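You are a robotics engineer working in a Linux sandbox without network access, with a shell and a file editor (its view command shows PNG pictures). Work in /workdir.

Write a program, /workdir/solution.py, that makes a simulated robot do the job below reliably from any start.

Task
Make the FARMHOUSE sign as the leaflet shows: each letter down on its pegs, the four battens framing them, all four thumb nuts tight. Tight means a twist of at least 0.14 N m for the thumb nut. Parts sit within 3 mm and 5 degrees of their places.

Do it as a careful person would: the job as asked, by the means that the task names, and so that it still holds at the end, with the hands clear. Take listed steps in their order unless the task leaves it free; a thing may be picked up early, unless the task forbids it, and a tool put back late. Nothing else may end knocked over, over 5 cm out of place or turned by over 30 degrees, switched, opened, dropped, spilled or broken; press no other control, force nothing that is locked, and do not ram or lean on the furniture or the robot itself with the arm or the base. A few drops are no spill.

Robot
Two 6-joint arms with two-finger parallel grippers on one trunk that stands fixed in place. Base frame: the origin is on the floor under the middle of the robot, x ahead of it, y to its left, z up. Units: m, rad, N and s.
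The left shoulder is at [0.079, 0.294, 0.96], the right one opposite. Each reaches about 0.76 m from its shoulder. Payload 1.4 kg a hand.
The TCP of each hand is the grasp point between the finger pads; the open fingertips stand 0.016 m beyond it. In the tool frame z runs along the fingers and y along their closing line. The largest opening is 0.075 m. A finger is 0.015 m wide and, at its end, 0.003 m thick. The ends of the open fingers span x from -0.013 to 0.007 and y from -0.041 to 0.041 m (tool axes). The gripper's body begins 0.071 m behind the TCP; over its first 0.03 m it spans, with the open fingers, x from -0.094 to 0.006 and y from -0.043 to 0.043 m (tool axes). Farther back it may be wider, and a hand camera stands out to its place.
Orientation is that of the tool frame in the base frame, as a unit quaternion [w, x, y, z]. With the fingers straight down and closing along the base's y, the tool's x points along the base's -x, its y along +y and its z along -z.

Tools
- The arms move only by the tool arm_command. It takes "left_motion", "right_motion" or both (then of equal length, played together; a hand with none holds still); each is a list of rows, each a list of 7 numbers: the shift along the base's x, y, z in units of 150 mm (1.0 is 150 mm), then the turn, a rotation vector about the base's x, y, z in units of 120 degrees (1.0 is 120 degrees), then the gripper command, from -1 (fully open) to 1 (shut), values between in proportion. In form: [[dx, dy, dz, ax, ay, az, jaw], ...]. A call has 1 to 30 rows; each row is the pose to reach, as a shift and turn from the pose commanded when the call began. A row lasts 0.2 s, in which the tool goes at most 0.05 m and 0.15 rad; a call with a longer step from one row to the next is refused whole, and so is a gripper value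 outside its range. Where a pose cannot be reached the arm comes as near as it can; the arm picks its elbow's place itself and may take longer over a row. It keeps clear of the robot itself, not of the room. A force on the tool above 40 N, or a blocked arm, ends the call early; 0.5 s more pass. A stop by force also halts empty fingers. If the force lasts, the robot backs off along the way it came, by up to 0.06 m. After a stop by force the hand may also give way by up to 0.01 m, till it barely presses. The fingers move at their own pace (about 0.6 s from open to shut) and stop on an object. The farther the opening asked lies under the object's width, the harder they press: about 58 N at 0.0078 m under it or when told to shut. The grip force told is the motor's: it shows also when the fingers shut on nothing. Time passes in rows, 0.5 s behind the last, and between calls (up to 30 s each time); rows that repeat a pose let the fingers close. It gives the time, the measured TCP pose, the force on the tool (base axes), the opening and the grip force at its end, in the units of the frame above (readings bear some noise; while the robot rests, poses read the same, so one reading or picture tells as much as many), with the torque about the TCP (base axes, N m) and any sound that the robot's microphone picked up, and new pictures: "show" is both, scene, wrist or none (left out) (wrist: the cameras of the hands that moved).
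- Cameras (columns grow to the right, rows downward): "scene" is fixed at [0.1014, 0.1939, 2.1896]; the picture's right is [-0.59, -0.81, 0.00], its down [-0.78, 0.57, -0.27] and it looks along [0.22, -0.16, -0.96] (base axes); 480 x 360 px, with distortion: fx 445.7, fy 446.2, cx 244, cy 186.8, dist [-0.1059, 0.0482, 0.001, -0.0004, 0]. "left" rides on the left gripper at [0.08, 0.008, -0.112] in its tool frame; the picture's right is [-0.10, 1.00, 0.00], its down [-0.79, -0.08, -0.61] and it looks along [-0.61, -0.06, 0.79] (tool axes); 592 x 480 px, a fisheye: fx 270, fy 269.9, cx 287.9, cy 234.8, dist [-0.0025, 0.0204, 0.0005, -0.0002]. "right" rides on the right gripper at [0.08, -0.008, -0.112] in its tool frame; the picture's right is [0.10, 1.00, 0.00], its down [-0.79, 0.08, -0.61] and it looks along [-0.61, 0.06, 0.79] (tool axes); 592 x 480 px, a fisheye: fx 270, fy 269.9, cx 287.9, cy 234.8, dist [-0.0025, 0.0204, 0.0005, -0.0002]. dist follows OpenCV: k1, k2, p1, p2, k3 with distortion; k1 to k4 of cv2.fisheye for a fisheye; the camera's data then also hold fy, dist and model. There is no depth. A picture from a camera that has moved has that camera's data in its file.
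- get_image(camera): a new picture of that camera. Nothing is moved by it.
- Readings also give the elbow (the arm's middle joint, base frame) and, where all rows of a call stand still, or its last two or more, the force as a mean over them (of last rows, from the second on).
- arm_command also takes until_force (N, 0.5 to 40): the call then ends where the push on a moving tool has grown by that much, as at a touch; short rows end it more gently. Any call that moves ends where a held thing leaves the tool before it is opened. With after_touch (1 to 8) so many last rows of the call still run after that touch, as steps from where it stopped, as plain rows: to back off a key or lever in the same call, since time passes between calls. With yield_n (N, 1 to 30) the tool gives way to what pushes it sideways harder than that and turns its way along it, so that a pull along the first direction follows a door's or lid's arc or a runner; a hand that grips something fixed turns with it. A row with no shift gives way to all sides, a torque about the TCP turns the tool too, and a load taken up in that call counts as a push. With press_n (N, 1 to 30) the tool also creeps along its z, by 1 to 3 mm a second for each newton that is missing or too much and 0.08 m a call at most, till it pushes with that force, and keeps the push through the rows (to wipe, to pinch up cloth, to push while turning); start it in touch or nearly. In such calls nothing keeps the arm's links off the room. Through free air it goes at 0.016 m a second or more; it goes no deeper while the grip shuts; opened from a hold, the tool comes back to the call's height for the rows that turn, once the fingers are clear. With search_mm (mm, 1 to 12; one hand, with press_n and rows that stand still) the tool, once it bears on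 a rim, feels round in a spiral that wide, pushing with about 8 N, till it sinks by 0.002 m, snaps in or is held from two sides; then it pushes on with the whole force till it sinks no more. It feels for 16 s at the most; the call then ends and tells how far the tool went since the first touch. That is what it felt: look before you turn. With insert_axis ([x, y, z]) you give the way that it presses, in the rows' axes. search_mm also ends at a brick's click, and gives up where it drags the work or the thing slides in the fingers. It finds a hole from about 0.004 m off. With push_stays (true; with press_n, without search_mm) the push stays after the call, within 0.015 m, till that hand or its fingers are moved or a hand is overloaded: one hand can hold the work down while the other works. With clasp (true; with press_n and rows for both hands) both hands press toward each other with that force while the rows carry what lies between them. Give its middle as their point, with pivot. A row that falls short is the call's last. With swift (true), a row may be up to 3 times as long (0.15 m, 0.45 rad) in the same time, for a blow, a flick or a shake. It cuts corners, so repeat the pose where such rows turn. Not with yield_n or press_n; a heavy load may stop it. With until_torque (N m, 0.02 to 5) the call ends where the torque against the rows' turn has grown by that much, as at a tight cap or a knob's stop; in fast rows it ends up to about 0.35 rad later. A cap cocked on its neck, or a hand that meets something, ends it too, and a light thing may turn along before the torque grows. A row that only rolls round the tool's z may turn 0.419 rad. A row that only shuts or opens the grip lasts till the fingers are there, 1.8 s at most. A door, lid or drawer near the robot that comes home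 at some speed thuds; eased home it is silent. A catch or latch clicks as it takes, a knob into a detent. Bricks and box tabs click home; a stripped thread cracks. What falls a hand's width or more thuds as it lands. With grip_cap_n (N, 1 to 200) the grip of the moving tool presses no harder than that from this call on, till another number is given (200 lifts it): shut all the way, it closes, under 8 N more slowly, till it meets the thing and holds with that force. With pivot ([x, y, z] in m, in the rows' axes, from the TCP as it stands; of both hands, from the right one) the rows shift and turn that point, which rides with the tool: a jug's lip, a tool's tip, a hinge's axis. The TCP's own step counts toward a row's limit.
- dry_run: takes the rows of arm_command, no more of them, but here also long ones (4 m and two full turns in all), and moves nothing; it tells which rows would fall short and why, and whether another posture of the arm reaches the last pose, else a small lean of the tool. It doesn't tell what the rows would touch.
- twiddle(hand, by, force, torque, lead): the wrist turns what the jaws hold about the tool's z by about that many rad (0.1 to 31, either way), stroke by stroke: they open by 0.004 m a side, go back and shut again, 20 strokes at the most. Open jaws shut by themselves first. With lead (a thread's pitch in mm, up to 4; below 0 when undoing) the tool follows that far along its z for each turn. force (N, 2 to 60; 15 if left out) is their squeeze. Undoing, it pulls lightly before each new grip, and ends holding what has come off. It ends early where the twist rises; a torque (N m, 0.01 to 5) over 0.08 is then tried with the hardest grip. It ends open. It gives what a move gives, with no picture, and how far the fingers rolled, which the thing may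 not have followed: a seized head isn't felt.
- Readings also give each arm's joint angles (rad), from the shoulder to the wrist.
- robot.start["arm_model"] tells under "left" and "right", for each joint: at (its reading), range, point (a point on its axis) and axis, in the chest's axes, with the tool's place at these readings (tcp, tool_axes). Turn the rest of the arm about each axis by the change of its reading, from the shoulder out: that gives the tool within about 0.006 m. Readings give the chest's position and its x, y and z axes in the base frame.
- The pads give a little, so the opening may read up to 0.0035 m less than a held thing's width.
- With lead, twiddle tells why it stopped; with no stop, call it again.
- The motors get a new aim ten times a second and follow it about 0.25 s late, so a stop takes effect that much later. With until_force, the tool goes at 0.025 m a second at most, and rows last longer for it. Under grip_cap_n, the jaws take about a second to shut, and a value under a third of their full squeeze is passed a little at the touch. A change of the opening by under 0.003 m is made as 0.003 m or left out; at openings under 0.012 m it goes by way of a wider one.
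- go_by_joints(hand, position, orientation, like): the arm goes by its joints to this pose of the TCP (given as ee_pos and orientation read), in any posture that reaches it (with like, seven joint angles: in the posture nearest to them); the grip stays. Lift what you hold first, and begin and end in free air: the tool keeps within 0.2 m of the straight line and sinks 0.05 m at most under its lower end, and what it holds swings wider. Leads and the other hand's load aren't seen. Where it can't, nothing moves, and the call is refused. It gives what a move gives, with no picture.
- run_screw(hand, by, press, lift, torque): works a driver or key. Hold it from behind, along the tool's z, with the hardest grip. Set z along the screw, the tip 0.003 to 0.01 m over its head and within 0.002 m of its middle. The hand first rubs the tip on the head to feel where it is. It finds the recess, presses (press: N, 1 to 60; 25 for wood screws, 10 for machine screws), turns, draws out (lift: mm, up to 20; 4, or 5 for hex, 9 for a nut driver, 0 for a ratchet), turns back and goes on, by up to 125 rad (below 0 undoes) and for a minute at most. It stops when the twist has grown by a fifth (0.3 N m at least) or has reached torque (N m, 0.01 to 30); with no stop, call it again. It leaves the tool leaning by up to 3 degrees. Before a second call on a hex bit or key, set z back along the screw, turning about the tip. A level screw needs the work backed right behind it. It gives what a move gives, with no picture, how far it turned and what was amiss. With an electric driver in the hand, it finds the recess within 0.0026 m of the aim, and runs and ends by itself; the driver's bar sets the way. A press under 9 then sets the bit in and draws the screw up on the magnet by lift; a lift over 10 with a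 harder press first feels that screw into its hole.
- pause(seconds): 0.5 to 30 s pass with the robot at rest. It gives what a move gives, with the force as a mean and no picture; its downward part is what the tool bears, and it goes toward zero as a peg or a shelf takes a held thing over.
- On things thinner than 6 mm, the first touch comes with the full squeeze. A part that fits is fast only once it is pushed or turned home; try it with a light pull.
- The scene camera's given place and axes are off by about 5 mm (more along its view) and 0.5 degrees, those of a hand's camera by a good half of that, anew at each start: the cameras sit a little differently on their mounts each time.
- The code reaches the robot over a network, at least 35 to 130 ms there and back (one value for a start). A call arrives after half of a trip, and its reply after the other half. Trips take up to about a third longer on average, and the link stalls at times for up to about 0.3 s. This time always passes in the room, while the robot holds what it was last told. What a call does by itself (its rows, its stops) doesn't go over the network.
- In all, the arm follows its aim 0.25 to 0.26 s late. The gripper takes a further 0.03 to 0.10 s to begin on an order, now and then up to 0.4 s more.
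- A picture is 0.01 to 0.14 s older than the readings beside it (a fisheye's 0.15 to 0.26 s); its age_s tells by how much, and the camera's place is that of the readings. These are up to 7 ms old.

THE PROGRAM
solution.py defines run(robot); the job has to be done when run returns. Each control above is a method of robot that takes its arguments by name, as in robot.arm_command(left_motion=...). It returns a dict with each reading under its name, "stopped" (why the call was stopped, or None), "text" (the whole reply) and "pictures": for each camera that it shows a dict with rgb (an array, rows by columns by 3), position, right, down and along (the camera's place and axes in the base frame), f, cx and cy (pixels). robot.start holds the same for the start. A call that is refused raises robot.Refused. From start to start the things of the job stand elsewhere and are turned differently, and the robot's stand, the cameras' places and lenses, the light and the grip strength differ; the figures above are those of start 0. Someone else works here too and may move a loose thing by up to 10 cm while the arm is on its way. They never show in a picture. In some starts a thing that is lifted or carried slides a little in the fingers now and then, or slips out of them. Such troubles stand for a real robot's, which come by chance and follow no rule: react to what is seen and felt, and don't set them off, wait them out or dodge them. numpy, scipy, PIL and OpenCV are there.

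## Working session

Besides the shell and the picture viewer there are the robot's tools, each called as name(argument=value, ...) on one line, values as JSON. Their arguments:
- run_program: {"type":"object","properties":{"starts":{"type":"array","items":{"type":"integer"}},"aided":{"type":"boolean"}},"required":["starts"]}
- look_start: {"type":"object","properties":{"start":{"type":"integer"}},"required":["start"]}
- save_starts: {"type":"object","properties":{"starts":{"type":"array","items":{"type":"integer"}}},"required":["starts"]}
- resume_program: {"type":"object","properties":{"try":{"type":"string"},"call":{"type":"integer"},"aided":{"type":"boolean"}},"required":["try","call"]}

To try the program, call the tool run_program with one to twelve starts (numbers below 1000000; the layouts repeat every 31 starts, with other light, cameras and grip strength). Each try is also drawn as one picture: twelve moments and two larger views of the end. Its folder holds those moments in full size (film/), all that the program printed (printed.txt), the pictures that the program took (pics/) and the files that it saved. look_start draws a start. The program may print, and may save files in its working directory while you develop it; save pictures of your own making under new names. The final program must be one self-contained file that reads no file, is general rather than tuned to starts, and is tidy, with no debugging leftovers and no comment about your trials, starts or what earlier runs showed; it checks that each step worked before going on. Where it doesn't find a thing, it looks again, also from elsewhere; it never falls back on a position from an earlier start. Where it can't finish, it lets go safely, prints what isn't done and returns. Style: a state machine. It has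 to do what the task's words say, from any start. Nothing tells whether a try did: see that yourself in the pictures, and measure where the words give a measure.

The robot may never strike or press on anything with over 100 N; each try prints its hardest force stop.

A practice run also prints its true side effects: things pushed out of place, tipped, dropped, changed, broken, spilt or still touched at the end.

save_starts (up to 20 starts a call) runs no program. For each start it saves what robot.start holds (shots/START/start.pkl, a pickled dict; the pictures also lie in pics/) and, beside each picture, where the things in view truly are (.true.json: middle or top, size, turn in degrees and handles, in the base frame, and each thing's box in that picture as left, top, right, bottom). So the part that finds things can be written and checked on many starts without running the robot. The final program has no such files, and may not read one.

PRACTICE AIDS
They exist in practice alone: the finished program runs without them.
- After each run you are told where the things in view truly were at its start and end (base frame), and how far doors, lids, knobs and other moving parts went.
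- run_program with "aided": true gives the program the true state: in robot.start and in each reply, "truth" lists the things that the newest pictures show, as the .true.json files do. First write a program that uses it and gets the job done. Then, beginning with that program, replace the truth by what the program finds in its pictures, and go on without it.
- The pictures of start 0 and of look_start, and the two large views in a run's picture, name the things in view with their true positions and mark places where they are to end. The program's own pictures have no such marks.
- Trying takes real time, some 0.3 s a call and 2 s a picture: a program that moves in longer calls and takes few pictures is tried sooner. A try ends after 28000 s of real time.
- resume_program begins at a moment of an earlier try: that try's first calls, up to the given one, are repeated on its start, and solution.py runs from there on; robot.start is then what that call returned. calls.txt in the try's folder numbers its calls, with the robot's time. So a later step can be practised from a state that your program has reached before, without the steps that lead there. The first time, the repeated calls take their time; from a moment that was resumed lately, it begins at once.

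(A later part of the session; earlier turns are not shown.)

```bash
cd /workdir; cat src/p6*.py
```

```text
# ---------------------------------------------------------------- the table and what lies on it

BOARD_SOLID = (BOARD, shift(z=MAT_Z / 2))
PINS = [(PIN, frame(at=foot)) for foot in PEGS] + [(STUD, frame(at=foot)) for foot in STUDS]
PLACES = {LETTERS[name]: [letter_place(name)] for name in WORD}
PLACES[SHORT] = [flat(side * STUD_X * MM, 0, SHORT.height / 2, np.pi / 2) for side in (-1, 1)]
PLACES[LONG] = [shift(0, side * STUD_Y * MM, LONG.height / 2) for side in (-1, 1)]
PLACES[NUT] = [frame(at=foot + UP * (LONG.height + NUT.height / 2)) for foot in STUDS]
LEAFLET_X, LEAFLET_Y, WALL_X = 0.29, 0.2, 0.6
STEPS = ("letter", "short batten", "long batten", "nut")


def gap_to(solids, points):
    """The least distance of points from (shape, pose) solids, up to 30 mm."""
    least = 30 * MM
    low, high = points.min(0), points.max(0)
    for shape, pose in solids:
        centre = pose[:3, 3]
        if norm(centre - np.clip(centre, low, high)) < shape.radius + shape.height + least:
            least = min(least, shape.gap((points - centre) @ pose[:3, :3]).min())
    return least


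def height_above_ground(points):
    return min(points[:, 2].min() - TABLE_Z, gap_to([BOARD_SOLID, (MAT, MAT_PLACE)], points))


def on_table(shape, pose):
    """Whether a part could lie there; the pictures on the leaflet are no parts."""
    x, y, z = pose[:3, 3]
    on_leaflet = abs(x) < LEAFLET_X - 0.05 and y > (LEAFLET_Y if shape.kind == "letter" else LEAFLET_Y + 0.08)
    highest = 50 * MM if abs(x) < 0.33 and abs(y) < 0.1 else 10 * MM
    return abs(x) < 0.62 and -0.21 < y < 0.42 and TABLE_Z - 8 * MM < z < highest and not on_leaflet


class Part:
    """A part of the kit: its pose in the board's frame, if known, and the place it has been put on.

    For a nut, laid_axis is its axis as it was last let go, and rounds counts how often it has been found tight.
    """

    def __init__(self, shape):
        self.shape = shape
        self.pose, self.merit, self.place = None, 0.0, None
        self.last_seen = None
        self.failures = 0
        self.inspected, self.laid_axis, self.rounds = False, np.zeros(3), 0

    def forget(self):
        if self.pose is not None:
            self.last_seen = self.pose[:3, 3]
        self.pose, self.merit, self.place = None, 0.0, None
        self.inspected, self.laid_axis, self.rounds = False, np.zeros(3), 0

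    def covers(self, shape, pose):
        """Whether another thing at that pose would be this one, seen again."""
        offset = pose[:3, 3] - self.pose[:3, 3]
        return ((norm(offset[:2]) < 20 * MM and (abs(offset[2]) < 11 * MM or shape is self.shape))
                or self.shape.gap(apply(inverse(self.pose), pose[:3, 3])) < 5 * MM
                or shape.gap(apply(inverse(pose), self.pose[:3, 3])) < 5 * MM)


class Lost(Trouble):
    """A part is not where it should be."""

    def __init__(self, part):
        super().__init__(f"the {part.shape.name} does not show where it should be")
        part.forget()


class Table:
    """What is known of the parts."""

    def __init__(self):
        self.parts = [Part(shape) for shape, places in PLACES.items() for _ in places]

    def solids(self, but=None):
        return [(part.shape, part.pose) for part in self.parts if part.pose is not None and part is not but]

    def landmarks(self):
        return [(part.shape, part.pose) for part in self.parts if part.place is not None and part.shape is not NUT]

    def missing(self):
        return [part for part in self.parts if part.pose is None]

    def open_parts(self):
        """The parts of the first step that is not done."""
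        for kind in STEPS:
            parts = [part for part in self.parts if part.shape.kind == kind and part.place is None]
            if parts:
                return parts
        return []

    def free_places(self, shape):
        return [place for place in PLACES[shape] if not any(part.place is place for part in self.parts)]

    def note(self, shape, fit):
        """Takes in a sighting, unless a better one contradicts it."""
        rivals = [part for part in self.parts if part.pose is not None and part.covers(shape, fit.pose)]
        if not on_table(shape, fit.pose) or any(part.place is not None or part.merit >= fit.merit for part in rivals):
            return
        loose = [part for part in self.parts if part.shape is shape and part.place is None]
        own = min(loose, key=lambda part: (part not in rivals, part.merit), default=None)
        if own is not None and own.merit < fit.merit:
            for part in rivals:
                part.forget()
            own.pose, own.merit, own.inspected = fit.pose, fit.merit, False

    def search(self, view, around, reach, floor=MAT_Z):
        """Looks in a picture for the kinds of parts that are missing or doubtful."""
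        wanted = {part.shape for part in self.parts if part.place is None
                  and (part.pose is None or (part.shape.kind == "letter" and part.merit < 0.6 * part.shape.size))}
        names = [name for name in WORD if LETTERS[name] in wanted]
        found = [(LETTERS[name], fit) for name, fit in find_letters(view, names, floor, around, reach)] if names else []
        if SHORT in wanted:
            found += [(SHORT, fit) for fit in find_battens(view, SHORT, floor, around, reach + 0.05, np.arange(0, 180, 4) * DEG)]
        if LONG in wanted:
            found += [(LONG, fit) for fit in find_battens(view, LONG, floor, around, 0.35, np.arange(-21, 21.1, 1.5) * DEG)]
        if NUT in wanted:
            found += [(NUT, fit) for fit in find_nuts(view, floor, around, reach + 0.05)]
        for shape, fit in sorted(found, key=lambda pair: -pair[1].merit):
            if fit.share > 0.75:
                fit.pose = resting(shape, fit.pose, view.eye)
                self.note(shape, fit)


# ---------------------------------------------------------------- planning holds and moves

PAD, KNOB = np.array([0, 0, 10 * MM]), np.array([-3 * MM, 0, 10 * MM])
HOVER = 35 * MM
GIVE = 4 * MM
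BATTEN_LEANS = np.array([0, 6, -6, 12, -12, 18, -18, 24, -24, 30, -30, 33, -33]) * DEG
FAR_NUT_LEANS = np.array([0, 25, -25, 35, -35, 45, -45, 55, -55]) * DEG
PITCHES = np.array([10, 0, 20, 30, 40, -12]) * DEG
SCREWING_PITCHES, NUT_YAW = np.array([10, 20]) * DEG, 125 * DEG
FETCHING_PITCHES = np.array([-33, -22, -6, 10, 24, 36, 47]) * DEG
FAR, FARTHEST_NUT, LONGEST_PULL, CLASP = 0.55, 0.73, 0.075, 0.045
RELEASE_TILTS = np.array([0, 14, 24, 54, 100, 106, 180]) * DEG
NUT_STOPS = [(x, y) for x in (-0.372, 0.372) for y in np.arange(-0.11, 0.12, 0.055)]
NUT_STOPS += [(x, y) for x in np.arange(-0.21, 0.22, 0.07) for y in (-0.12, 0.12)]


def hand_outline():
    """Points on one finger, with the jaws shut, and on the hand's body and camera."""
    finger = []
    for z in (16, 12, 8, 4, 0, -6, -12, -20, -28, -38, -47, -56):
        thickness = np.interp(z, FINGER_BACK[::-1, 2], FINGER_BACK[::-1, 1])
        far = np.interp(z, [-56, *FINGER_PAD[:0:-1, 2]], [-71, *FINGER_PAD[:0:-1, 0]]) - 1
        finger += [(x, y, z) for x in np.linspace(far, 6.5, int((6.5 - far) / (4 if z > -10 else 8)) + 2)
                   for y in (0, thickness)]
    body = [(x, y, -60) for x in np.linspace(-94, 10, 11) for y in np.linspace(-46, 46, 9)]
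    camera = [(x, y, z) for x in (68, 94) for y in (-21, 0, 21) for z in (-99, -123)]
    return np.array(finger) * MM, np.array(body + camera) * MM


FINGER_POINTS, BODY_POINTS = hand_outline()
WRIST_POINTS = np.array([(-44, 0, -166), (-44, 0, -240)]) * MM


def over_the_wall(tool):
    """How much too near the hand or the wrist comes to the wall at the table's right end."""
    return max(apply(tool, BODY_POINTS)[:, 0].max() + 15 * MM, apply(tool, WRIST_POINTS)[:, 0].max() + 90 * MM) - WALL_X


def hand_points(opening):
    finger = FINGER_POINTS + [0, opening / 2, 0]
    return np.vstack([finger, finger * [1, -1, 1], BODY_POINTS])


def hand_gap(part, solids, points):
    """The room around a hand's points. A nut may sit deeper or shallower than planned, so the body needs more."""
    gap = gap_to(solids, points)
    return min(gap, gap_to(solids, points[-len(BODY_POINTS):]) - 6 * MM) if part.shape is NUT else gap


def reach_cost(arm, tool):
    """How awkward a pose is for an arm; infinite where it is out of reach or too near the trunk."""
    joints = arm.joints_for(tool)
    room = arm.room(joints)
    body = apply(tool, BODY_POINTS)
    ahead, aside, _ = apply(arm.calibration.board, body).T
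    inward = aside * arm.outward
    near = ahead[inward > -0.25].min(initial=1)
    if (room < 0.01 or inward.max() > 0.24 or near < 0.14 or over_the_wall(tool) > 0
            or any(np.abs(joints - other).max() < 0.12 for other in arm.refused)):
        return np.inf
    x, y, z = tool[:3, 3]
    front = np.maximum(LEAFLET_Y, (z < 0.06) * (y + 0.01 - np.maximum(np.sign(x) * (x - body[:, 0]) - 0.03, 0)))
    leaflet = (body[:, 1] - front - 0.2 * body[:, 2])[np.abs(body[:, 0]) < LEAFLET_X + 0.06 * (z < 0.06)].max(initial=0)
    stretch, fold = max(-20 * DEG - joints[2], 0), max(joints[2] - 45 * DEG, 0)
    return 8 * max(0.2 - room, 0) + stretch + 4 * stretch ** 2 + 6 * fold + 60 * (max(0.175 - near, 0) + leaflet)


def pose_cost(arm, tool):
    """The reach cost of a pose together with the way up from it."""
    cost = reach_cost(arm, tool)
    return cost if np.isinf(cost) else max(cost, reach_cost(arm, shift(z=HOVER) @ tool))


class Hold:
    """A way to hold a part: the tool in the part's frame as it comes to grip, and once it has gripped.

    A pressed hold is taken with the fingertips on the ground. The spares are by how much the jaws may come wider.
    """

    def __init__(self, coming, tool, width, cost, spares, pressed):
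        self.coming, self.tool, self.width, self.cost, self.pressed = coming, tool, width, cost, pressed
        self.openings = [min(width + spare * MM, FULL_OPENING) for spare in spares]
        self.opening = self.openings[0]


def tips_down(R, middle, floor, opening):
    """The tool, turned by R, with its pads around a vertical line and its fingertips just over a floor."""
    tool = frame(R, middle - R @ PAD)
    return shift(z=floor + 2 * MM - apply(tool, hand_points(opening)[:-len(BODY_POINTS)])[:, 2].min()) @ tool


def holds_on(shape, grips, lean):
    """Holds on a flat part; a batten that is taken with a lean turns square to the pads as they close."""
    pressed = abs(lean) > 15 * DEG
    spares = (28, 16) if pressed else (16, 11, 7)
    rises = np.array((0,) if pressed else (0, 3, 7) if isinstance(shape, Batten) else (0, 3)) * MM
    for rank, (x, y, closing, width) in enumerate(grips):
        for flip in (0, 180):
            for pitch in PITCHES:
                R, low = pointing((closing - 90 + flip) * DEG, pitch), -shape.height / 2
                for rise in rises:
                    height = low + rise + (9.5 + 6.5 * abs(np.sin(pitch)) - 6 * (1 - np.cos(pitch))) * MM
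                    middle = np.array([x * MM, y * MM, height])
                    tool, leaning = frame(R, middle - R @ PAD), turn([lean, 0, 0]) @ R
                    coming = frame(leaning, middle + UP * 12 * MM * abs(np.sin(lean)) - leaning @ PAD)
                    if pressed:
                        coming = tips_down(leaning, middle - (0, 6 * MM * np.sin(lean), 0), low, (width + spares[0]) * MM)
                    cost = 0.2 * rank + 1.5 * abs(pitch - 8 * DEG) + rise / (3 * MM)
                    cost += 6 * abs(lean) + 30 * max(abs(lean) - 30 * DEG, 0)
                    yield Hold(coming, tool, width * MM, cost, spares, pressed)


def holds_on_nut(pose, pitches, lean=0.0):
    """Holds on a nut's knob; a lean lays the hand flatter, for reach. The gripped nut's y runs from pad to pad."""
    axis, centre = pose[:3, 2], pose[:3, 3]
    floor, heading = centre[2] + (NUT.rim @ pose[2, :3]).min(), np.arctan2(axis[1], axis[0])
    for yaw in heading + np.arange(0, 360, 15) * DEG:
        across = pointing(yaw)[:, 1]
        skew = axis @ across
        if abs(skew) < 0.6:
            square = unit(axis - skew * across)
            gripped = frame(np.c_[np.cross(across, square), across, square], centre)
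            for pitch in pitches:
                R = turn(lean * np.cross(across, UP)) @ pointing(yaw, pitch)
                middle = centre + axis * 1.5 * MM + pointing(yaw, pitch)[:, 2] * 3 * MM
                middle -= (skew * 1.5 * MM + np.tan(lean) * 6 * MM) * across
                coming, closed = (tips_down(R, middle, floor, NUT.WIDTH + spare) for spare in (16 * MM, 0))
                cost = abs(pitch - SCREWING_PITCHES[0]) + 6 * abs(skew) + 3 * abs(lean)
                cost += 8 * max(pitch - 45 * DEG, -25 * DEG - pitch, 0)
                tool = inverse(gripped) @ shift(z=-2 * MM) @ closed
                yield Hold(inverse(pose) @ coming, tool, NUT.WIDTH, cost, (16,), True)


class Plan:
    """Which arms take a part by which holds, and where to; place is None for a stop on the way."""

    def __init__(self, part, holds, goal, place, cost):
        self.part, self.holds, self.goal, self.place, self.cost = part, holds, goal, place, cost


class Planner:
    def __init__(self, table, arms):
        self.table, self.arms = table, arms
        self.tried = []

    def obstacles(self, part, pose):
        return self.table.solids(but=part) + PINS + ([BOARD_SOLID] if pose[2, 3] < 5 * MM else [])

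    def pick_cost(self, arm, part, pose, hold):
        """The cost of taking a part with a hold; sets the hold's opening to what leaves most room."""
        tool = pose @ hold.coming
        cost = pose_cost(arm, tool)
        if np.isinf(cost):
            return cost
        solids, best = self.obstacles(part, pose) + [(part.shape, pose)], -1
        for opening in hold.openings:
            points = apply(tool, hand_points(opening))
            gap = hand_gap(part, solids, points) if height_above_ground(points) > 1.5 * MM else -1
            if gap > best:
                best, hold.opening = gap, opening
            if best > 5 * MM:
                break
        tried = sum(side == arm.side and norm(six(inverse(other) @ tool) * [1, 1, 1, 0.1, 0.1, 0.1]) < 0.02
                    for side, other in self.tried)
        return cost + hold.cost + 2 * tried + max(6 - best / MM, 0) ** 2 / 6 if best > 1 * MM else np.inf

    def put_cost(self, arm, part, goal, hold):
        """The cost of putting a held part down."""
        tool = shift(z=GIVE * (part.shape is NUT and goal[2, 3] > LONG.height)) @ goal @ hold.tool
        if apply(tool, BODY_POINTS)[:, 2].min() < MAT_Z + 6 * MM:
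            return np.inf
        cost = pose_cost(arm, tool)
        return cost if np.isinf(cost) else cost + self.crowding(part, goal, tool, hold.width, GIVE * hold.pressed)

    def crowding(self, part, goal, tool, width, give):
        """How cramped a hand is that puts a part down; give is how far the fingertips may reach below the ground."""
        points = apply(tool, hand_points(width + 5 * MM))
< truncated lines 304-323 >
...max(own[0][0] for own in options.values()) < 0.6:
                        break

    @staticmethod
    def holds(arm, shape, pose, lean):
        """The holds on a flat part; on a long batten, those at the arm's own end that look outward."""
        if shape is not LONG:
            return holds_on(shape, shape.grips, lean)
        grips = [grip for grip in shape.grips if grip[0] * pose[0, 0] * arm.outward > 0]
        return [hold for hold in holds_on(shape, grips, lean) if hold.tool[0, 0] * hold.tool[0, 3] > 0]

    def best(self, part, picks, goals):
        """The cheapest plan that takes a part to one of the (goal, place) pairs, or None."""
        best = None
        for options in picks:
            for goal, place in goals:
                holds, total = {}, 0.0
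                for arm, own in options.items():
                    least = np.inf
                    for cost, hold in own:
                        if cost < least:
                            cost += self.put_cost(arm, part, goal, hold)
                            if cost < least:
                                least, holds[arm] = cost, hold
                    total += least / len(options)
                if np.isfinite(total) and (best is None or total < best.cost):
                    best = Plan(part, holds, goal, place, total)
        return best

    def goals(self, part):
        """The (goal, place) pairs of a part; the far long batten goes on first, unless that keeps failing."""
        shape = part.shape
        places = self.table.free_places(shape)[-1 if shape is LONG and part.failures < 3 else 0:]
        turns = (NUT_YAW,) if shape is NUT else (0, np.pi) if shape.symmetric else (0,)
        return [(place @ flat(0, 0, 0, yaw), place) for place in places for yaw in turns]

    def direct(self, part, pose):
        if part.shape is NUT and tilt_of(pose) > 20 * DEG:
            return None
        return self.best(part, list(self.picks(part, pose)), self.goals(part))

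    def stops(self, part):
        """Free poses on the mat for a part, those nearest to where it belongs first."""
        shape = part.shape
        spots = [(x, -0.118) for x in np.arange(-0.36, 0.361, 0.02)]
        spots += [(side * 0.365, y) for side in (-1, 1) for y in np.arange(-0.1, 0.11, 0.025)]
        homes = np.array([place[:2, 3] for place in self.table.free_places(shape)] or [part.pose[:2, 3]])
        spots.sort(key=lambda spot: norm(homes - spot, axis=1).min() + 0.3 * norm(part.pose[:2, 3] - spot))
        solids = self.table.solids(but=part) + [BOARD_SOLID]
        rim = shape.rim * [1, 1, 0]
        for x, y in spots:
            poses = [flat(x, y, MAT_Z + shape.height / 2, yaw) for yaw in np.arange(0, 360, 30) * DEG]
            poses = [pose for pose in poses if gap_to(solids, apply(pose, rim)) > 13 * MM
                     and (np.abs(apply(inverse(MAT_PLACE) @ pose, rim)[:, :2]) < MAT.outline.max(0) + 4 * MM).all()]
            if poses:
                yield poses

    def by_way_of_a_stop(self, part):
        """A plan that first lays a part down where it can be taken better, or None."""
        picks, best = list(self.picks(part, part.pose)), None
        if not picks:
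            return None
        for count, poses in enumerate(self.stops(part)):
            for pose in poses:
                first = self.best(part, picks, [(pose, None)])
                second = first and (best is None or first.cost < best.cost) and self.direct(part, pose)
                if second and (best is None or first.cost + second.cost < best.cost):
                    first.cost += second.cost
                    best = first
            if best and count >= 1:
                break
        return best

    def onward_cost(self, part, spot, upright):
        """How well a nut could go on from a stop: to a stud if it stands upright, else by another turn."""
        pose = lying(NUT, np.eye(3), np.r_[spot, 0])
        if gap_to(self.table.solids(but=part), pose[None, :3, 3]) < 29 * MM:
            return np.inf
        if not upright:
            return 15 * min(abs(norm(arm.offset(pose[:3, 3])) - 0.38) for arm in self.arms) + 2 * (abs(spot[0]) < 0.3)
        onward = self.direct(part, pose)
        homes = [norm(place[:2, 3] - spot) for place in self.table.free_places(NUT)]
        return onward.cost if onward else 5 + 10 * min(homes, default=0)

    def nut_stop(self, part):
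        """A plan that lays a nut on a stop, as nearly upright as one move can turn it, or None."""
        picks = []
        for options in self.picks(part, part.pose, FETCHING_PITCHES):
            (arm, own), = options.items()
            by_angle = {round(np.arctan2(*hold.tool[[0, 2], 2]) / (5 * DEG)): (cost, hold) for cost, hold in own[::-1]}
            picks.append({arm: sorted(by_angle.values(), key=lambda pair: pair[0])})
        picks = sorted(picks, key=lambda options: min(own[0][0] for own in options.values()))[:2]
        best, onward = None, {}
        for tilt in RELEASE_TILTS[RELEASE_TILTS < tilt_of(part.pose) + 20 * DEG]:
            upright = tilt < 30 * DEG
            turns = [turn(UP * yaw) @ turn([0, way * tilt, 0]) for yaw in np.arange(0, 360, 30) * DEG for way in (1, -1)]
            for spot in NUT_STOPS:
                plan = self.best(part, picks, [(lying(NUT, R, np.r_[spot, 0]), None) for R in turns])
                if plan and (not best or plan.cost + 3 * tilt < best.cost):
                    if (spot, upright) not in onward:
                        onward[spot, upright] = self.onward_cost(part, spot, upright)
                    plan.cost += 3 * tilt + 4 * (not upright) + onward[spot, upright]
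                    best = plan if plan.cost < (best.cost if best else np.inf) else best
        return best

    def plan(self, part):
        direct = self.direct(part, part.pose)
        if direct and (direct.cost < 3 or part.shape is LONG):
            return direct
        other = self.nut_stop(part) if part.shape is NUT else self.by_way_of_a_stop(part)
        return other if other and (not direct or other.cost + 1.5 < direct.cost) else direct

    def fetch_cost(self, part, spot):
        """The cost of the best hold on a nut that would stand at a spot."""
        if min(norm(arm.offset(spot)) for arm in self.arms) > FARTHEST_NUT:
            return np.inf
        picks = self.picks(part, lying(NUT, np.eye(3), spot), FETCHING_PITCHES)
        return min((own[0][0] for options in picks for own in options.values()), default=np.inf)

    def pull_nut(self, part):
        """For a nut out of reach: by arm, a tool that is hooked over it, and a way nearer; else None."""
        top = part.pose[:3, 3] + UP * NUT.height / 2
        if top[1] < MAT_EDGE or np.isfinite(self.fetch_cost(part, top)):
            return None
        arm = min(self.arms, key=lambda arm: norm(arm.offset(top)))
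        away = unit(arm.offset(top))
        ways = [np.array([x, y, 0]) for x in np.arange(-0.12, 0.121, 0.03)
                for y in {max(back, MAT_EDGE + 20 * MM - top[1]) for back in (-0.03, -0.06, -0.09)}]

        def cost_of(way):
            ends = [min(self.fetch_cost(part, top + way + (aside, 4 * MM, 0)), 9) for aside in (-12 * MM, 12 * MM)]
            return np.mean(ends) + 20 * norm(way) + 20 * way @ away

        way = min((way for way in ways if norm(way) > 10 * MM), key=cost_of)
        if way @ away > -10 * MM and cost_of(way) >= 9:
            return None
        return self.hook(arm, part, way * min(LONGEST_PULL / norm(way), 1), 17 * MM, 42 * DEG)

    def pull_flat(self, part):
        """The same for a letter or a short batten; it comes only so near that the fingers still fit in front of it."""
        centre = part.pose[:3, 3]
        arm = min(self.arms, key=lambda arm: norm(arm.offset(centre)))
        solids = self.obstacles(part, part.pose) + [(MAT, MAT_PLACE)] * int(floor_at(centre) < MAT_Z)
        rim, way, step = apply(part.pose, part.shape.rim) + UP * MM, np.zeros(3), np.array([0, -4 * MM, 0])
        needed = min(gap_to(solids, rim) - 1 * MM, 19 * MM)
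        while norm(way) < LONGEST_PULL and gap_to(solids, rim + way + step) > needed:
            way += step
        if norm(way) < 10 * MM or (norm(arm.offset(centre)) < FAR and floor_at(centre) == MAT_Z):
            return None
        beyond = rim[np.abs(rim[:, 0] - centre[0]) < 8 * MM, 1].max() - centre[1] + 10 * MM
        return self.hook(arm, part, way, beyond, 24 * DEG)

    def stroke_cost(self, arm, part, tools):
        """The reach cost of poses with shut fingers; infinite where they would touch something else than the part."""
        cost = max(pose_cost(arm, tool) for tool in tools)
        if np.isinf(cost):
            return cost
        points = np.vstack([apply(shift(z=-3 * MM) @ tool, hand_points(0)) for tool in tools])
        return cost if min(height_above_ground(points), gap_to(self.obstacles(part, part.pose), points)) > 2 * MM else np.inf

    def hook(self, arm, part, way, beyond, steepest):
        """The best pose with the fingertips so far beyond the middle of a part's top, for a pull along a way."""
        top = part.pose[:3, 3] + UP * part.shape.height / 2
        away, best, least = arm.offset(top), None, np.inf
        for yaw in np.arctan2(away[1], away[0]) + np.arange(-45, 46, 15) * DEG:
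            for pitch in np.arange(steepest, 67 * DEG, 3 * DEG):
                for roll in np.array([-90, -75, 75, 90]) * DEG:
                    R = pointing(yaw, pitch) @ turn(UP * roll)
                    ahead = unit(R[:, 2] * [1, 1, 0])
                    tool = frame(R, top + ahead * beyond - R[:, 2] * 16 * MM)
                    cost = 6 * pitch + abs(np.cos(roll)) + 3 * norm(ahead + unit(way))
                    if cost < least:
                        cost += self.stroke_cost(arm, part, [tool, shift(*way) @ tool])
                        if cost < least:
                            best, least = ({arm: tool}, way), cost
        return best

    def pull_long(self, part):
        """The same for a long batten, which is lifted onto the mat between two shut hands that press on its ends."""
        pose, best, least = part.pose, None, np.inf
        along = pose[:3, 0] * np.sign(pose[0, 0])
        for x in (0, pose[0, 3] / 2, pose[0, 3]):
            for y in np.arange(0.115, min(pose[1, 3] - 0.025, 0.16), 0.01):
                goal = flat(x, y, MAT_Z + LONG.height / 2, yaw_of(pose))
                way, tools = (goal - pose)[:3, 3], {}
                for arm in self.arms:
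                    for pitch in np.arange(51, 20, -6) * DEG:
                        R = pointing(np.arctan2(along[0], -along[1]), pitch) @ turn(UP * arm.outward * np.pi / 2)
                        tool = frame(R, pose[:3, 3] + along * arm.outward * 0.315 + UP * LONG.height / 2)
                        if (self.stroke_cost(arm, part, [tool, shift(*way) @ tool]) < 2
                                and reach_cost(arm, shift(-arm.outward * CLASP) @ tool) < 2):
                            tools[arm] = tool
                free = len(tools) == 2 and gap_to(self.obstacles(part, goal), apply(goal, LONG.rim)) > 12 * MM
                onward = free and self.direct(part, goal)
                if onward and onward.cost + 10 * norm(way) < least:
                    best, least = (tools, way), onward.cost + 10 * norm(way)
        return best

    @staticmethod
    def clasp(arm, way):
        """True joint angles that press a hand inward, up, along a way, down and outward again."""
        inward, up = np.array([-arm.outward * CLASP, 0, 0]), UP * 32 * MM
        steps = (0 * UP, inward, inward + up, inward + up + way * [1, 1, 0], inward + way - 4 * MM * UP, way)
        corners = [shift(*step) @ arm.tool for step in steps]
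        return [joints for A, B in zip(corners, corners[1:]) for joints in arm.line(A, B, 0.006)]

    @staticmethod
    def swing(arm, place, grasp, height, until=None):
        """True joint angles that turn a hand about a stud, from as far clockwise as it gets to the other end."""
        def tool(yaw):
            turned = place @ flat(0, 0, 0, yaw) @ grasp
            return shift(z=height - turned[2, 3]) @ turned

        def reached(yaw):
            return arm.room(arm.joints_for(tool(yaw))) > 0.17 and np.isfinite(reach_cost(arm, tool(yaw)))

        ends = [NUT_YAW, NUT_YAW]
        for end, step in ((0, -4 * DEG), (1, 4 * DEG)):
            while reached(ends[end] + step):
                ends[end] += step
        low, high = ends[0], ends[1] if until is None else until
        return [arm.joints_for(tool(yaw)) for yaw in np.linspace(low, high, int((high - low) / 0.38) + 2)]

    def stroke(self, arm, part):
        """The swing of a hand that turns a nut on its stud; the farther that is, the more the fingers are pitched."""
        pitch = np.interp(norm(arm.offset(part.place[:3, 3])), (0.45, 0.53), (10 * DEG, 26 * DEG))
        knob = KNOB + ((0, -2.5, 2)[part.failures % 3] * MM, 0, 0)
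        return self.swing(arm, part.place, frame(pointing(0, pitch)) @ frame(at=-knob), LONG.height + 20 * MM)

    def side_view(self, part, sights):
        """An arm and a pose from which a nut shows from the side, unlike the earlier sights; or None."""
        pose, best, least = lying(NUT, np.eye(3), part.pose[:3, 3]), None, np.inf
        for hold in holds_on_nut(pose, FETCHING_PITCHES):
            tool = shift(z=HOVER) @ pose @ hold.coming
            sight = unit(apply(tool, nominal_mount("left")[:3, 3]) - pose[:3, 3])
            apart = min([norm(sight - other) for other in sights] + [1.0])
            cost = 6 * (1 - apart) + (2 if sights else 6) * abs(np.arccos(sight[2]) - 62 * DEG)
            if cost < least and gap_to(self.table.solids() + PINS, apply(tool, hand_points(hold.opening))) > 8 * MM:
                for arm in self.arms:
                    if cost + reach_cost(arm, tool) < least:
                        best, least = (arm, tool), cost + reach_cost(arm, tool)
        return best

    @staticmethod
    def viewpoint(arm, spot, distance, yaw=None):
        """A pose from which the arm's camera sees a spot well, or None."""
        sight = np.array([-np.sin(20 * DEG), 0, np.cos(20 * DEG)])
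        best, least = None, np.inf
        for own in np.arange(0, 360, 30) * DEG:
            for pitch in np.array([-25, -10, 5, 20, 35]) * DEG:
                R = pointing(own, pitch)
                for stretch in (1, 1.25, 1.55):
                    tool = frame(R, spot - R @ (stretch * distance * sight + nominal_mount(arm.side)[:3, 3]))
                    cost = abs(pitch + 10 * DEG) + 2 * (stretch - 1)
                    cost += 0.3 * abs(arm.joints_for(tool)[5]) if yaw is None else abs(wrap(own - yaw))
                    if cost < least and apply(tool, hand_points(FULL_OPENING))[:, 2].min() > 55 * MM:
                        cost += reach_cost(arm, tool)
                        if cost < least:
                            best, least = tool, cost
        return best
```

```bash
cd /workdir; cat src/p7*.py
```

```text
# ---------------------------------------------------------------- looking and moving over the table

IN_HAND = np.array([3 * MM, 3 * MM, 3 * MM, 0.1, 0.1, 0.1])
ON_STUDS = np.array([1.5 * MM, 1.5 * MM, 1.5 * MM, 0.004, 0.004, 0.004])
NUT_IN_HAND = np.array([3 * MM, 0.5 * MM, 0.1 * MM, 0.002, 0.002, 0.002])
SURVEY = [(0.1, -0.125), (0.28, -0.125), (0.41, -0.06), (0.41, 0.08), (0.36, 0.22), (0.17, 0.15), (0.2, 0.28),
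          (0.5, 0.18), (0.5, -0.1), (0.0, 0.0), (0.2, 0.0)]


class Cell:
    """The robot at its table: pictures tied to the board, and moves that keep clear of things."""

    def __init__(self, robot):
        self.body = Body(robot)
        self.calibration = self.body.calibration
        self.arms = list(self.body.arms.values())
        self.table = Table()
        self.planner = Planner(self.table, self.arms)
        self.parked = set()
        self.load, self.held = None, {}

    def see(self, arm, learn=True):
        """A picture, with its tool's pose fitted to the board where that is in sight."""
        view = self.body.look(arm)
        doubt = self.calibration.doubt(arm.side, arm.q, arm.way)
        if np.trace(doubt[3:, 3:]) > 0.03 ** 2:
            view.tool = self.calibration.board @ arm.tool
            board = find_board(view, self.calibration.state[2])
            view.tool = arm.tool if board is None else inverse(board) @ view.tool
            doubt = doubt if board is None else 100 * MODEL_DOUBT
        fit = self.tie(arm, view, doubt)
        if not view.tied and arm.gains is not None and (np.abs(view.tool[:3, 3]) < (0.33, 0.09, 0.1)).all():
            fit = self.find_pushed_board(arm, view)
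        if view.tied:
            view.tool = fit.pose
            if learn:
                self.calibration.update(arm.side, arm.q, arm.way, fit.pose, fit.information)
            if arm.gains is None:
                arm.gains = colour_gains(view)
        view.to_arm = inverse(view.tool) @ arm.tool
        return view

    def tie(self, arm, view, doubt, searches=((8, 5, 3, 2, 2), (4, 3, 2, 2))):
        if arm in self.held:
            self.load.pose = view.tool @ self.held[arm]
        fit = max((fit_board(view, 4 * doubt, reaches, self.table.solids(), self.table.landmarks()) for reaches in searches),
                  key=lambda fit: fit.closeness)
        view.tied = fit.share > 0.6 and fit.count > 80
        return fit

    def find_pushed_board(self, arm, view):
        """Fits a board that has been pushed aside, from guesses ever farther out; loose parts have stayed behind."""
        calibration, before = self.calibration, self.calibration.board
        covariance = calibration.covariance.copy()
        calibration.loosen_board(7 * MM)
        doubt = calibration.doubt(arm.side, arm.q, arm.way)
        for count in range(450):
            yaw = (count % 3 - 1) * 0.3 * DEG * np.sqrt(count)
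            view.tool = frame(turn(UP * yaw) @ arm.tool[:3, :3], arm.tool[:3, 3] + 3.5 * MM * spiral(count))
            fit = self.tie(arm, view, doubt, [(8, 8, 6, 4, 3, 2, 2)])
            if fit.share > 0.77 and fit.count > 150:
                calibration.loosen_board(30 * MM)
                calibration.update(arm.side, arm.q, arm.way, fit.pose, fit.information)
                for part in self.table.parts:
                    if part.pose is not None and part.place is None:
                        part.pose = inverse(calibration.board) @ before @ part.pose
                return fit
        calibration.covariance, view.tool, view.tied = covariance, arm.tool, False
        return None

    def measure(self, view, part, pose, spread=LYING):
        """Fits a part near a pose, or gives None; a batten's hole counts for or against a fit."""
        shape, others = part.shape, self.table.solids(but=part)
        if shape is NUT:
            return self.measure_nut(view, part, pose, others)
        by_hole = isinstance(shape, Batten) and spread is not ON_STUDS
        plane = view.tool[:3, [0, 2, 1]] if part is self.load else np.eye(3)

        def credit(fit):
            contrast = hole_contrast(view, shape, fit.pose, 0.3) if by_hole else 0.3
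            return np.interp(contrast, (0.15, 0.3, 0.8), (-0.3, 0, 0.25)) if fit.count > 25 else -1

        def starts():
            yield pose
            yield fit_lying(view, shape, pose, others).pose
            for slide in np.array([3.5, -3.5, 7, -7, 11, -11]) * MM:
                for axis in view.tool[:3, :3].T:
                    yield shift(*(slide * axis)) @ pose
            yield from lengthwise(best.pose) * by_hole
            if best.share + credit(best) < 0.8 + 0.15 * by_hole:
                for count in range(6, 40):
                    yield fit_lying(view, shape, shift(*(plane @ spiral(count) * 4 * MM)) @ pose, others).pose
                yield from lengthwise(best.pose) * by_hole

        best = Fit(pose)
        for start in starts():
            fit = view.fit(shape.close_edges, pose, spread, (6, 4, 2, 2), others, start=start)
            best = max(best, fit, key=lambda fit: fit.merit + 200 * credit(fit))
            if best.share + credit(best) > 0.92 + 0.25 * by_hole:
                break
        return best if best.share + credit(best) > 0.8 else None

    def measure_nut(self, view, part, pose, others):
        """A held nut shows little of itself: the grip tells its height, and the opening vouches where no fit does."""
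        if part is not self.load:
            fit = fit_nut_nearby(view, pose, others)
            return fit if fit.share > 0.55 and fit.count > 20 else None
        farther = shift(*(NUT.NEARER * unit((pose[:3, 3] - view.eye) * [1, 1, 0])))
        fit = view.fit(NUT.edges, inverse(farther) @ pose, NUT_IN_HAND, (8, 5, 3, 2, 2), others)
        if fit.share > 0.6 and fit.count > 8:
            fit.pose = farther @ fit.pose
            return fit
        return Fit(pose) if abs(view.opening - NUT.WIDTH) < 4 * MM else None

    def locate(self, part, arms, spread=LYING, just_seen=False):
        """Measures a part with the cameras of the hands that are at it, and gives their views."""
        views, poses = {}, {}
        for arm in arms:
            views[arm] = self.see(arm, learn=len(self.held) < 2)
            guess = views[arm].tool @ self.held[arm] if self.held else part.pose
            fit = self.measure(views[arm], part, guess, spread) or (just_seen and Fit(guess))
            if not fit:
                raise Lost(part)
            poses[arm] = fit.pose
        part.pose = fit.pose
        if len(arms) == 2:
            ends = {self.end_of(arm, pose): pose for arm, pose in poses.items()}
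            a, b = (apply(ends[end], np.r_[part.shape.holes[end], 0]) for end in (0, 1))
            across = unit(np.cross(ends[0][:3, 2] + ends[1][:3, 2], b - a))
            part.pose = frame(np.c_[unit(b - a), across, np.cross(unit(b - a), across)], (a + b) / 2)
        for arm in self.held.keys() & views.keys():
            self.held[arm] = inverse(views[arm].tool) @ part.pose
        return views

    @staticmethod
    def end_of(arm, pose):
        """Which of a long batten's two holes is on this arm's side."""
        return int(pose[0, 0] * arm.outward > 0)

    def check_neighbours(self, view, part):
        """Measures the loose parts in sight near a part again, and forgets those that are gone."""
        for other in self.table.parts:
            if other is part or other.pose is None or other.place is not None or other.shape in (LONG, NUT):
                continue
            if norm(other.pose[:3, 3] - part.pose[:3, 3]) < 0.1:
                shown = view.visible_edges(other.shape.edges, other.pose, self.table.solids(but=other))
                if len(shown) > 0.7 * len(other.shape.edges(apply(inverse(other.pose), view.eye))):
                    fit = self.measure(view, other, other.pose)
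                    if fit:
                        other.pose = fit.pose

    def outline(self, arm):
        """Points of the hand and of what it holds, in the tool's frame."""
        points = hand_points(arm.opening)
        if arm not in self.held:
            return points
        return np.vstack([points, apply(self.held[arm], self.load.shape.rim)])

    def route(self, arm, goal):
        """True joint angles that lead up, across and down to a pose."""
        points, solids = self.outline(arm), self.table.solids(but=self.load) + PINS
        for height in (28 * MM, 42 * MM, 60 * MM) if arm in self.held else (60 * MM,):
            def raised(tool):
                rise = max(height - apply(tool, points)[:, 2].min(), 0)
                return arm.within_reach(shift(-max(over_the_wall(tool), 0), 0, rise) @ tool)

            start, end = arm.joints_for(raised(arm.tool)), arm.joints_for(raised(goal))
            tools = [raised(arm.tool_at(joints)) for joints in np.linspace(start, end, 40)]
            if min(gap_to(solids, apply(tool, points)) for tool in tools) > 10 * MM:
                break
        steps = np.array([six(inverse(A) @ B) for A, B in zip(tools, tools[1:])])
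        rows = np.r_[0, np.cumsum(np.maximum(norm(steps[:, :3], axis=1) / 0.038, norm(steps[:, 3:], axis=1) / 0.118))]
        picks = np.interp(np.linspace(0, rows[-1], int(rows[-1]) + 2), rows, np.arange(40))
        across = [arm.joints_for(between(tools[min(int(i), 38)], tools[min(int(i), 38) + 1], i - min(int(i), 38)))
                  for i in picks]
        return arm.line(arm.tool, tools[0], 0.025) + across + across[-1:] + arm.line(tools[-1], arm.within_reach(goal), 0.025)

    def make_way(self, busy):
        for arm in self.arms:
            if arm not in busy:
                self.park(arm)

    def travel(self, goals):
        """Takes arms to their poses, after the arm that has none has made way."""
        self.make_way(goals)
        self.parked -= set(goals)
        self.body.follow({arm: self.route(arm, goal) for arm, goal in goals.items()})

    def park(self, arm):
        if arm not in self.parked:
            rest = inverse(self.calibration.board) @ frame(pointing(0), (0.33, -0.41 * arm.outward, 0.94))
            self.body.follow({arm: self.route(arm, rest)})
            self.parked.add(arm)

    def look_at(self, arm, spot, distance, yaw=None):
        tool = self.planner.viewpoint(arm, np.asarray(spot), distance, yaw)
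        if tool is None:
            return None
        self.travel({arm: tool})
        return self.see(arm)
```

```bash
cd /workdir; cat src/p8*.py | head -330
```

```text
# ---------------------------------------------------------------- the job

ENGAGE = {"letter": PEG_HEIGHT, "short batten": STUD_HEIGHT, "long batten": STUD_HEIGHT - LONG.height / 2,
          "nut": STUD_HEIGHT - LONG.height}
CLOSE, TOLERANCE = 19 * MM, 1.1 * MM
PRESS = -5 * UP
AWKWARD = 5
MOST_FAILURES, MOST_TROUBLES = 12, 90
STROKE_OPENING = NUT.WIDTH + 16 * MM
LOOSE_TURNS, TWIST = 4.2, 0.27


class Job:
    """The state machine: each state is a method that returns the next one."""

    def __init__(self, robot):
        self.robot = robot
        self.cell = Cell(robot)
        self.body, self.table, self.planner = self.cell.body, self.cell.table, self.cell.planner
        self.plan = self.pull = None
        self.attempts, self.pinned, self.grasps = 0, set(), {}
        self.aims, self.origins = {}, {}
        self.troubles = self.surveys = 0

    def run(self, state):
        while state:
            try:
                state = state()
            except (Trouble, self.robot.Refused) as trouble:
                print(f"{state.__name__}: {trouble}")
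                self.troubles += 1
                state = self.recover if self.troubles < MOST_TROUBLES + 10 else None

    def wake(self):
        """Finds the board with each hand's camera."""
        for arm in self.cell.arms:
            self.body.take_command(arm)
            for x, y in ((0.33, 0.15), (0.4, 0.1), (0.28, 0.1)):
                if self.cell.see(arm).tied:
                    break
                self.cell.travel({arm: inverse(self.cell.calibration.board)
                                  @ frame(pointing(0), (x, -y * arm.outward, 0.97))})
            else:
                print("The board is not in sight.")
                return self.finish
        return self.calibrate

    def calibrate(self):
        """Looks at the board in several postures, which tells how far each arm's readings are off."""
        for arm in self.cell.arms:
            side = arm.outward
            for x, distance, yaw in ((0.18, 0.28, 0), (0.2, 0.22, 55), (0.12, 0.2, -30), (0.18, 0.2, 90)):
                self.cell.look_at(arm, (side * x, -0.01, 0), distance, (90 + side * yaw) * DEG)
        return self.survey

    def survey(self):
        """Looks over the table until no part is missing, each time from other places."""
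        aside = 0.045 * unit(spiral(self.surveys))
        self.surveys += 1
        for spots, wanted in ((SURVEY[:6], self.table.parts), (SURVEY[6:], self.table.open_parts())):
            for arm in self.cell.arms[::-1]:
                for x, y in spots:
                    spot = aside + (arm.outward * x, y, MAT_Z)
                    view = any(part.pose is None for part in wanted) and self.cell.look_at(arm, spot, 0.22)
                    if view:
                        self.table.search(view, spot, 0.14)
        for part in self.table.open_parts():
            part.failures += 3 * (part.pose is None)
        return self.choose

    def seek(self):
        """Looks for the missing parts where they were last seen, then everywhere."""
        for part in self.table.missing():
            for distance, yaw, end in ((0.26, None, 0.2), (0.22, 150 * DEG, -0.2), (0.22, 30 * DEG, 0.2)):
                if part.pose is None and part.last_seen is not None:
                    spot = np.r_[part.last_seen[:2] + (end * (part.shape is LONG), 0), MAT_Z]
                    arm = min(self.cell.arms, key=lambda arm: -arm.outward * spot[0])
                    view = self.cell.look_at(arm, spot, distance, yaw)
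                    for floor in (MAT_Z, 8 * MM):
                        if view and part.pose is None:
                            self.table.search(view, spot, 0.15, floor)
            part.last_seen = None
        return self.survey if any(part.pose is None for part in self.table.open_parts()) else self.choose

    def choose(self):
        """Picks the next part of the present step and plans its way."""
        parts = self.table.open_parts()
        if self.troubles > MOST_TROUBLES or any(part.failures > MOST_FAILURES for part in parts):
            return self.finish
        if not parts:
            return self.tighten
        known = [part for part in parts if part.pose is not None]
        if len(known) < len(parts):
            return self.seek
        for part in known:
            part.pose = resting(part.shape, part.pose)
        if known[0].shape is NUT:
            return self.choose_nut
        known.sort(key=lambda part: part.pose[1, 3] if part.shape is LONG else abs(PLACES[part.shape][0][0, 3]))
        for part in known:
            self.plan = self.planner.direct(part, part.pose)
            if self.plan and self.plan.cost < 2 + part.failures:
                return self.vet
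        self.plan = min(filter(None, map(self.planner.plan, known)), key=lambda plan: plan.cost, default=None)
        for part in known:
            pull = self.planner.pull_long if part.shape is LONG else self.planner.pull_flat
            self.pull = (not self.plan or self.plan.cost > AWKWARD - part.failures) and pull(part)
            if self.pull:
                self.plan = Plan(part, {}, part.pose, None, 0)
                return self.drag
        return self.vet if self.plan else self.doubt

    def doubt(self):
        """Has the parts for which no way was found sought and measured anew."""
        for part in self.table.open_parts():
            part.failures += 3
            part.forget()
        return self.choose

    def choose_nut(self):
        """Picks the nut that lies nearest to a free stud, and plans its way once it is known how it lies."""
        def distance(part):
            return min(norm(place[:2, 3] - part.pose[:2, 3]) for place in self.table.free_places(NUT))

        part = min(self.table.open_parts(), key=lambda part: distance(part) + 0.05 * part.failures)
        for place in self.table.free_places(NUT):
            if norm((place[:3, 3] - part.pose[:3, 3]) * [1, 1, 0.5]) < 8 * MM:
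                part.pose = part.place = place
                return self.choose
        self.plan = Plan(part, {}, part.pose, None, 0)
        self.pull = self.planner.pull_nut(part)
        if self.pull:
            return self.drag
        if not part.inspected:
            return self.inspect
        self.plan = self.planner.plan(part)
        if not self.plan:
            part.failures += 2
            part.forget()
        return self.vet if self.plan else self.choose

    def drag(self):
        """Brings a part that lies too far away nearer, with shut fingers."""
        part, planned, (tools, way), aims = self.plan.part, self.plan.goal, self.pull, {}
        self.cell.travel({arm: shift(z=HOVER) @ tool for arm, tool in tools.items()})
        self.body.jaws(dict.fromkeys(tools, 0.0))
        views = self.cell.locate(part, tools)
        for arm, tool in tools.items():
            if part.shape is NUT:
                part.pose = frame(planned[:3, :3], resting(NUT, part.pose, views[arm].eye)[:3, 3])
            miss = (part.pose @ inverse(planned) @ tool - tool)[:3, 3] * [1, 1, part.shape is not NUT]
            if norm(miss[:2]) > 12 * MM:
                raise Trouble(f"the {part.shape.name} lies otherwise than planned")
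            aims[arm] = shift(*miss) @ tool @ views[arm].to_arm
        self.body.settle({arm: shift(z=12 * MM) @ aim for arm, aim in aims.items()}, 3 * MM)
        self.body.move({arm: shift(z=-2 * MM) @ aim for arm, aim in aims.items()}, 0.004, free=False)
        if part.shape is LONG:
            self.body.follow({arm: self.planner.clasp(arm, way) for arm in aims}, free=False)
        else:
            self.body.move({arm: shift(*way) @ arm.tool for arm in aims}, 0.005, bearing=-3 * UP)
            self.body.relax(aims)
        self.body.move({arm: shift(z=HOVER + 10 * MM) @ arm.tool for arm in aims}, 0.01, free=False)
        part.pose = shift(*(0.8 * way)) @ part.pose
        part.failures += 1
        part.forget()
        return self.choose

    def inspect(self):
        """Looks at a nut from several sides till it is plain which way up it lies."""
        part, sights, total, clearest = self.plan.part, [], 0, (0, None)
        for _ in range(4):
            arm, tool = self.planner.side_view(part, sights) or (None, None)
            if arm is None:
                break
            self.cell.travel({arm: tool})
            self.body.jaws({arm: STROKE_OPENING})
            view = self.cell.see(arm)
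            sights.append(unit(view.eye - part.pose[:3, 3]))
            fits = fit_nut_all_ways(view, part.pose[:3, 3], self.table.solids(but=part))
            closeness = max(fit.closeness for fit in fits)
            if closeness > 0.5:
                axes = np.array([fit.pose[:3, 2] for fit in fits])
                likeness = np.array([nut_likeness(view, fit) for fit in fits])
                end_on = abs(axes[likeness.argmax()] @ sights[-1]) > 0.8
                weight = ramp(closeness, 0.5, 0.75) ** 2 * (0.1 if end_on else 1)
                total = total + weight * (likeness + 0.08 * axes @ part.laid_axis)
                clearest = max(clearest, (weight, fits), key=lambda pair: pair[0])
                if total.max() > total[axes @ axes[total.argmax()] < np.cos(45 * DEG)].max() + 0.15:
                    break
            elif not clearest[1] and len(sights) > 1:
                raise Lost(part)
        if clearest[1]:
            part.pose = resting(NUT, clearest[1][total.argmax()].pose)
        part.inspected = True
        return self.choose

    def vet(self):
        """Has the robot confirm that it can take the plan's poses."""
        plan = self.plan
        self.cell.make_way(plan.holds)
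        for arm, hold in plan.holds.items():
            for tool in (plan.part.pose @ hold.coming, plan.goal @ hold.tool):
                if not self.body.allows(arm, tool) or not self.body.allows(arm, shift(z=HOVER) @ tool):
                    return self.choose
        return self.approach

    def approach(self):
        """Brings the open hands over the part and measures it from there."""
        part, holds = self.plan.part, self.plan.holds
        planned = part.pose
        self.cell.travel({arm: shift(z=HOVER) @ planned @ hold.coming for arm, hold in holds.items()})
        self.body.jaws({arm: hold.opening for arm, hold in holds.items()})
        for height in (CLOSE, 0):
            views = self.cell.locate(part, holds, just_seen=part.shape is NUT and not height)
            if part.shape is NUT:
                part.pose = frame(planned[:3, :3], part.pose[:3, 3])
            for arm, hold in holds.items():
                if height:
                    self.cell.check_neighbours(views[arm], part)
                change = six(inverse(planned @ hold.coming) @ part.pose @ hold.coming)
                if norm(change[:3]) > 12 * MM or norm(change[3:]) > 10 * DEG:
                    raise Trouble(f"the {part.shape.name} lies otherwise than planned")
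            self.aims = {arm: shift(z=height) @ part.pose @ hold.coming @ views[arm].to_arm for arm, hold in holds.items()}
            if not height and any(norm((aim - arm.tool)[:2, 3]) > 3 * MM for arm, aim in self.aims.items()):
                self.body.move({arm: shift(z=CLOSE) @ aim for arm, aim in self.aims.items()}, 0.004)
            self.body.settle(self.aims, 2.5 * MM + height / 4)
        return self.grip

    def grip(self):
        """Shuts the fingers, lifts the part a little and measures how it sits in them."""
        part, holds = self.plan.part, self.plan.holds
        pressed = {arm: aim for arm, aim in self.aims.items() if holds[arm].pressed}
        rolls = bool(pressed) and part.shape is not NUT
        if rolls:
            self.body.jaws({arm: hold.width + 14 * MM for arm, hold in holds.items()})
        if pressed:
            self.body.move({arm: shift(z=-(2 + 3 * rolls) * MM) @ aim for arm, aim in pressed.items()}, 0.003, push=-3 * UP)
        if any(arm.tool[2, 3] > aim[2, 3] + 9 * MM for arm, aim in self.aims.items()):
            raise Trouble(f"the fingers stand on the {part.shape.name}")
        aims = self.aims | {arm: shift(z=arm.tool[2, 3] - aim[2, 3]) @ aim for arm, aim in pressed.items()}
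        misses = {arm: six(inverse(aims[arm]) @ arm.tool) * [1, 0, 1, 0, 1, 0] for arm in holds}
        self.origins = self.aims
        for squeeze in (7, 200) if rolls else (200,):
            self.body.jaws(dict.fromkeys(holds, 0.0), squeeze)
        if any(abs(arm.opening - hold.width) > 8 * MM for arm, hold in holds.items()):
            raise Trouble(f"the fingers missed the {part.shape.name}")
        self.cell.load = part
        self.cell.held = {arm: inverse(hold.tool @ small(misses[arm])) for arm, hold in holds.items()}
        self.body.move({arm: shift(z=25 * MM) @ arm.tool for arm in holds}, 0.01, free=False)
        self.attempts, self.pinned, self.grasps = 0, set(), {}
        return self.carry

    @property
    def loose(self):
        """The arms that hold a part which is not on its pins at their end."""
        return [arm for arm in self.cell.held if arm not in self.pinned]

    def sight_load(self):
        """Measures the held part, and keeps for each arm the tool's pose in that part's frame."""
        cell = self.cell
        views = cell.locate(cell.load, self.loose, IN_HAND)
        self.grasps |= {arm: inverse(cell.held[arm]) @ view.to_arm for arm, view in views.items()}

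    def tools_for(self, pose):
        return {arm: pose @ grasp for arm, grasp in self.grasps.items()}

    def carry(self):
        """Takes the part over its goal."""
        plan = self.plan
        self.sight_load()
        for arm, grasp in self.cell.held.items():
            tool = shift(z=GIVE * (plan.part.shape is NUT)) @ plan.goal @ inverse(grasp)
            if np.isinf(self.planner.crowding(plan.part, plan.goal, tool, arm.opening - 3 * MM, 1.5 * GIVE)):
                raise Trouble(f"the {plan.part.shape.name} sits otherwise in the fingers than planned")
        self.take_over(shift(z=10 * MM + (0 if plan.place is None else ENGAGE[plan.part.shape.kind])) @ plan.goal)
        return self.lay_down if plan.place is None else self.align

    def take_over(self, above):
        if len(self.grasps) == 1:
            self.cell.travel(self.tools_for(above))
            return
        height = STUD_HEIGHT + 18 * MM + LONG.height / 2
        for pose in (self.cell.load.pose, above):
            self.body.move(self.tools_for(shift(z=height - pose[2, 3]) @ pose), 0.012, free=False)

    def lay_down(self):
        """Sets the part down at its stop on the mat."""
        for height, push in ((6 * MM, None), (0, -1.5 * UP)):
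            self.sight_load()
            self.body.move(self.tools_for(shift(z=height) @ self.plan.goal), 0.005, free=False, push=push)
        return self.release

    def holes(self, pose, arm):
        """The lower ends of the held part's holes at a pose; of a long batten, the one at this arm's end."""
        shape = self.plan.part.shape
        if shape is LONG:
            return apply(pose, at_height([shape.holes[self.cell.end_of(arm, pose)]], 0))
        return apply(pose, at_height(shape.holes, -shape.height / 2))

    def align(self):
        """Steers the holes over their pegs or studs, just above the tips. A nut that did not come up is on its stud."""
        part = self.plan.part
        stray = np.interp(self.attempts, (0, 1, 4), (0, 0, 1.2) if part.shape is NUT else (0, 1, 2)) * MM
        tips = shift(*(stray * unit(spiral(self.attempts)) + UP * ENGAGE[part.shape.kind])) @ self.plan.goal
        for step in range(6):
            self.sight_load()
            miss = part.pose[:3, 3] - tips[:3, 3]
            if part.shape is NUT and self.attempts and not step and miss[2] < 0.5 * MM and norm(miss[:2]) < 4 * MM:
                self.pinned = set(self.grasps)
                break
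            if self.steer(tips, TOLERANCE + 0.25 * MM * max(step - 1, 0)):
                break
        else:
            self.sight_load()
        return self.engage if part.shape is NUT else self.insert

    def steer(self, tips, tolerance):
        """Corrects the hands so that the shoulders alone will lower the holes onto the tips; True if they are there."""
        pose, rates, misses, slopes, coarse = self.plan.part.pose, {}, {}, {}, False
        for arm in self.loose:
            holes = self.holes(pose, arm)
            rates[arm] = arm.rates(holes.mean(0))
            slopes[arm] = rates[arm][:3, 1] / rates[arm][2, 1]
            errors = self.holes(tips, arm) - holes
            height = -errors[:, 2].mean()
            misses[arm] = (errors + slopes[arm] * height)[:, :2]
            coarse |= not 1.5 * MM < height < 7 * MM or np.ptp(errors[:, 2]) > 2.5 * MM
        if self.plan.part.shape is LONG:
            along = np.mean([miss[0, 0] for miss in misses.values()]) * (not self.pinned)
            misses = {arm: np.array([[along, miss[0, 1]]]) for arm, miss in misses.items()}
```

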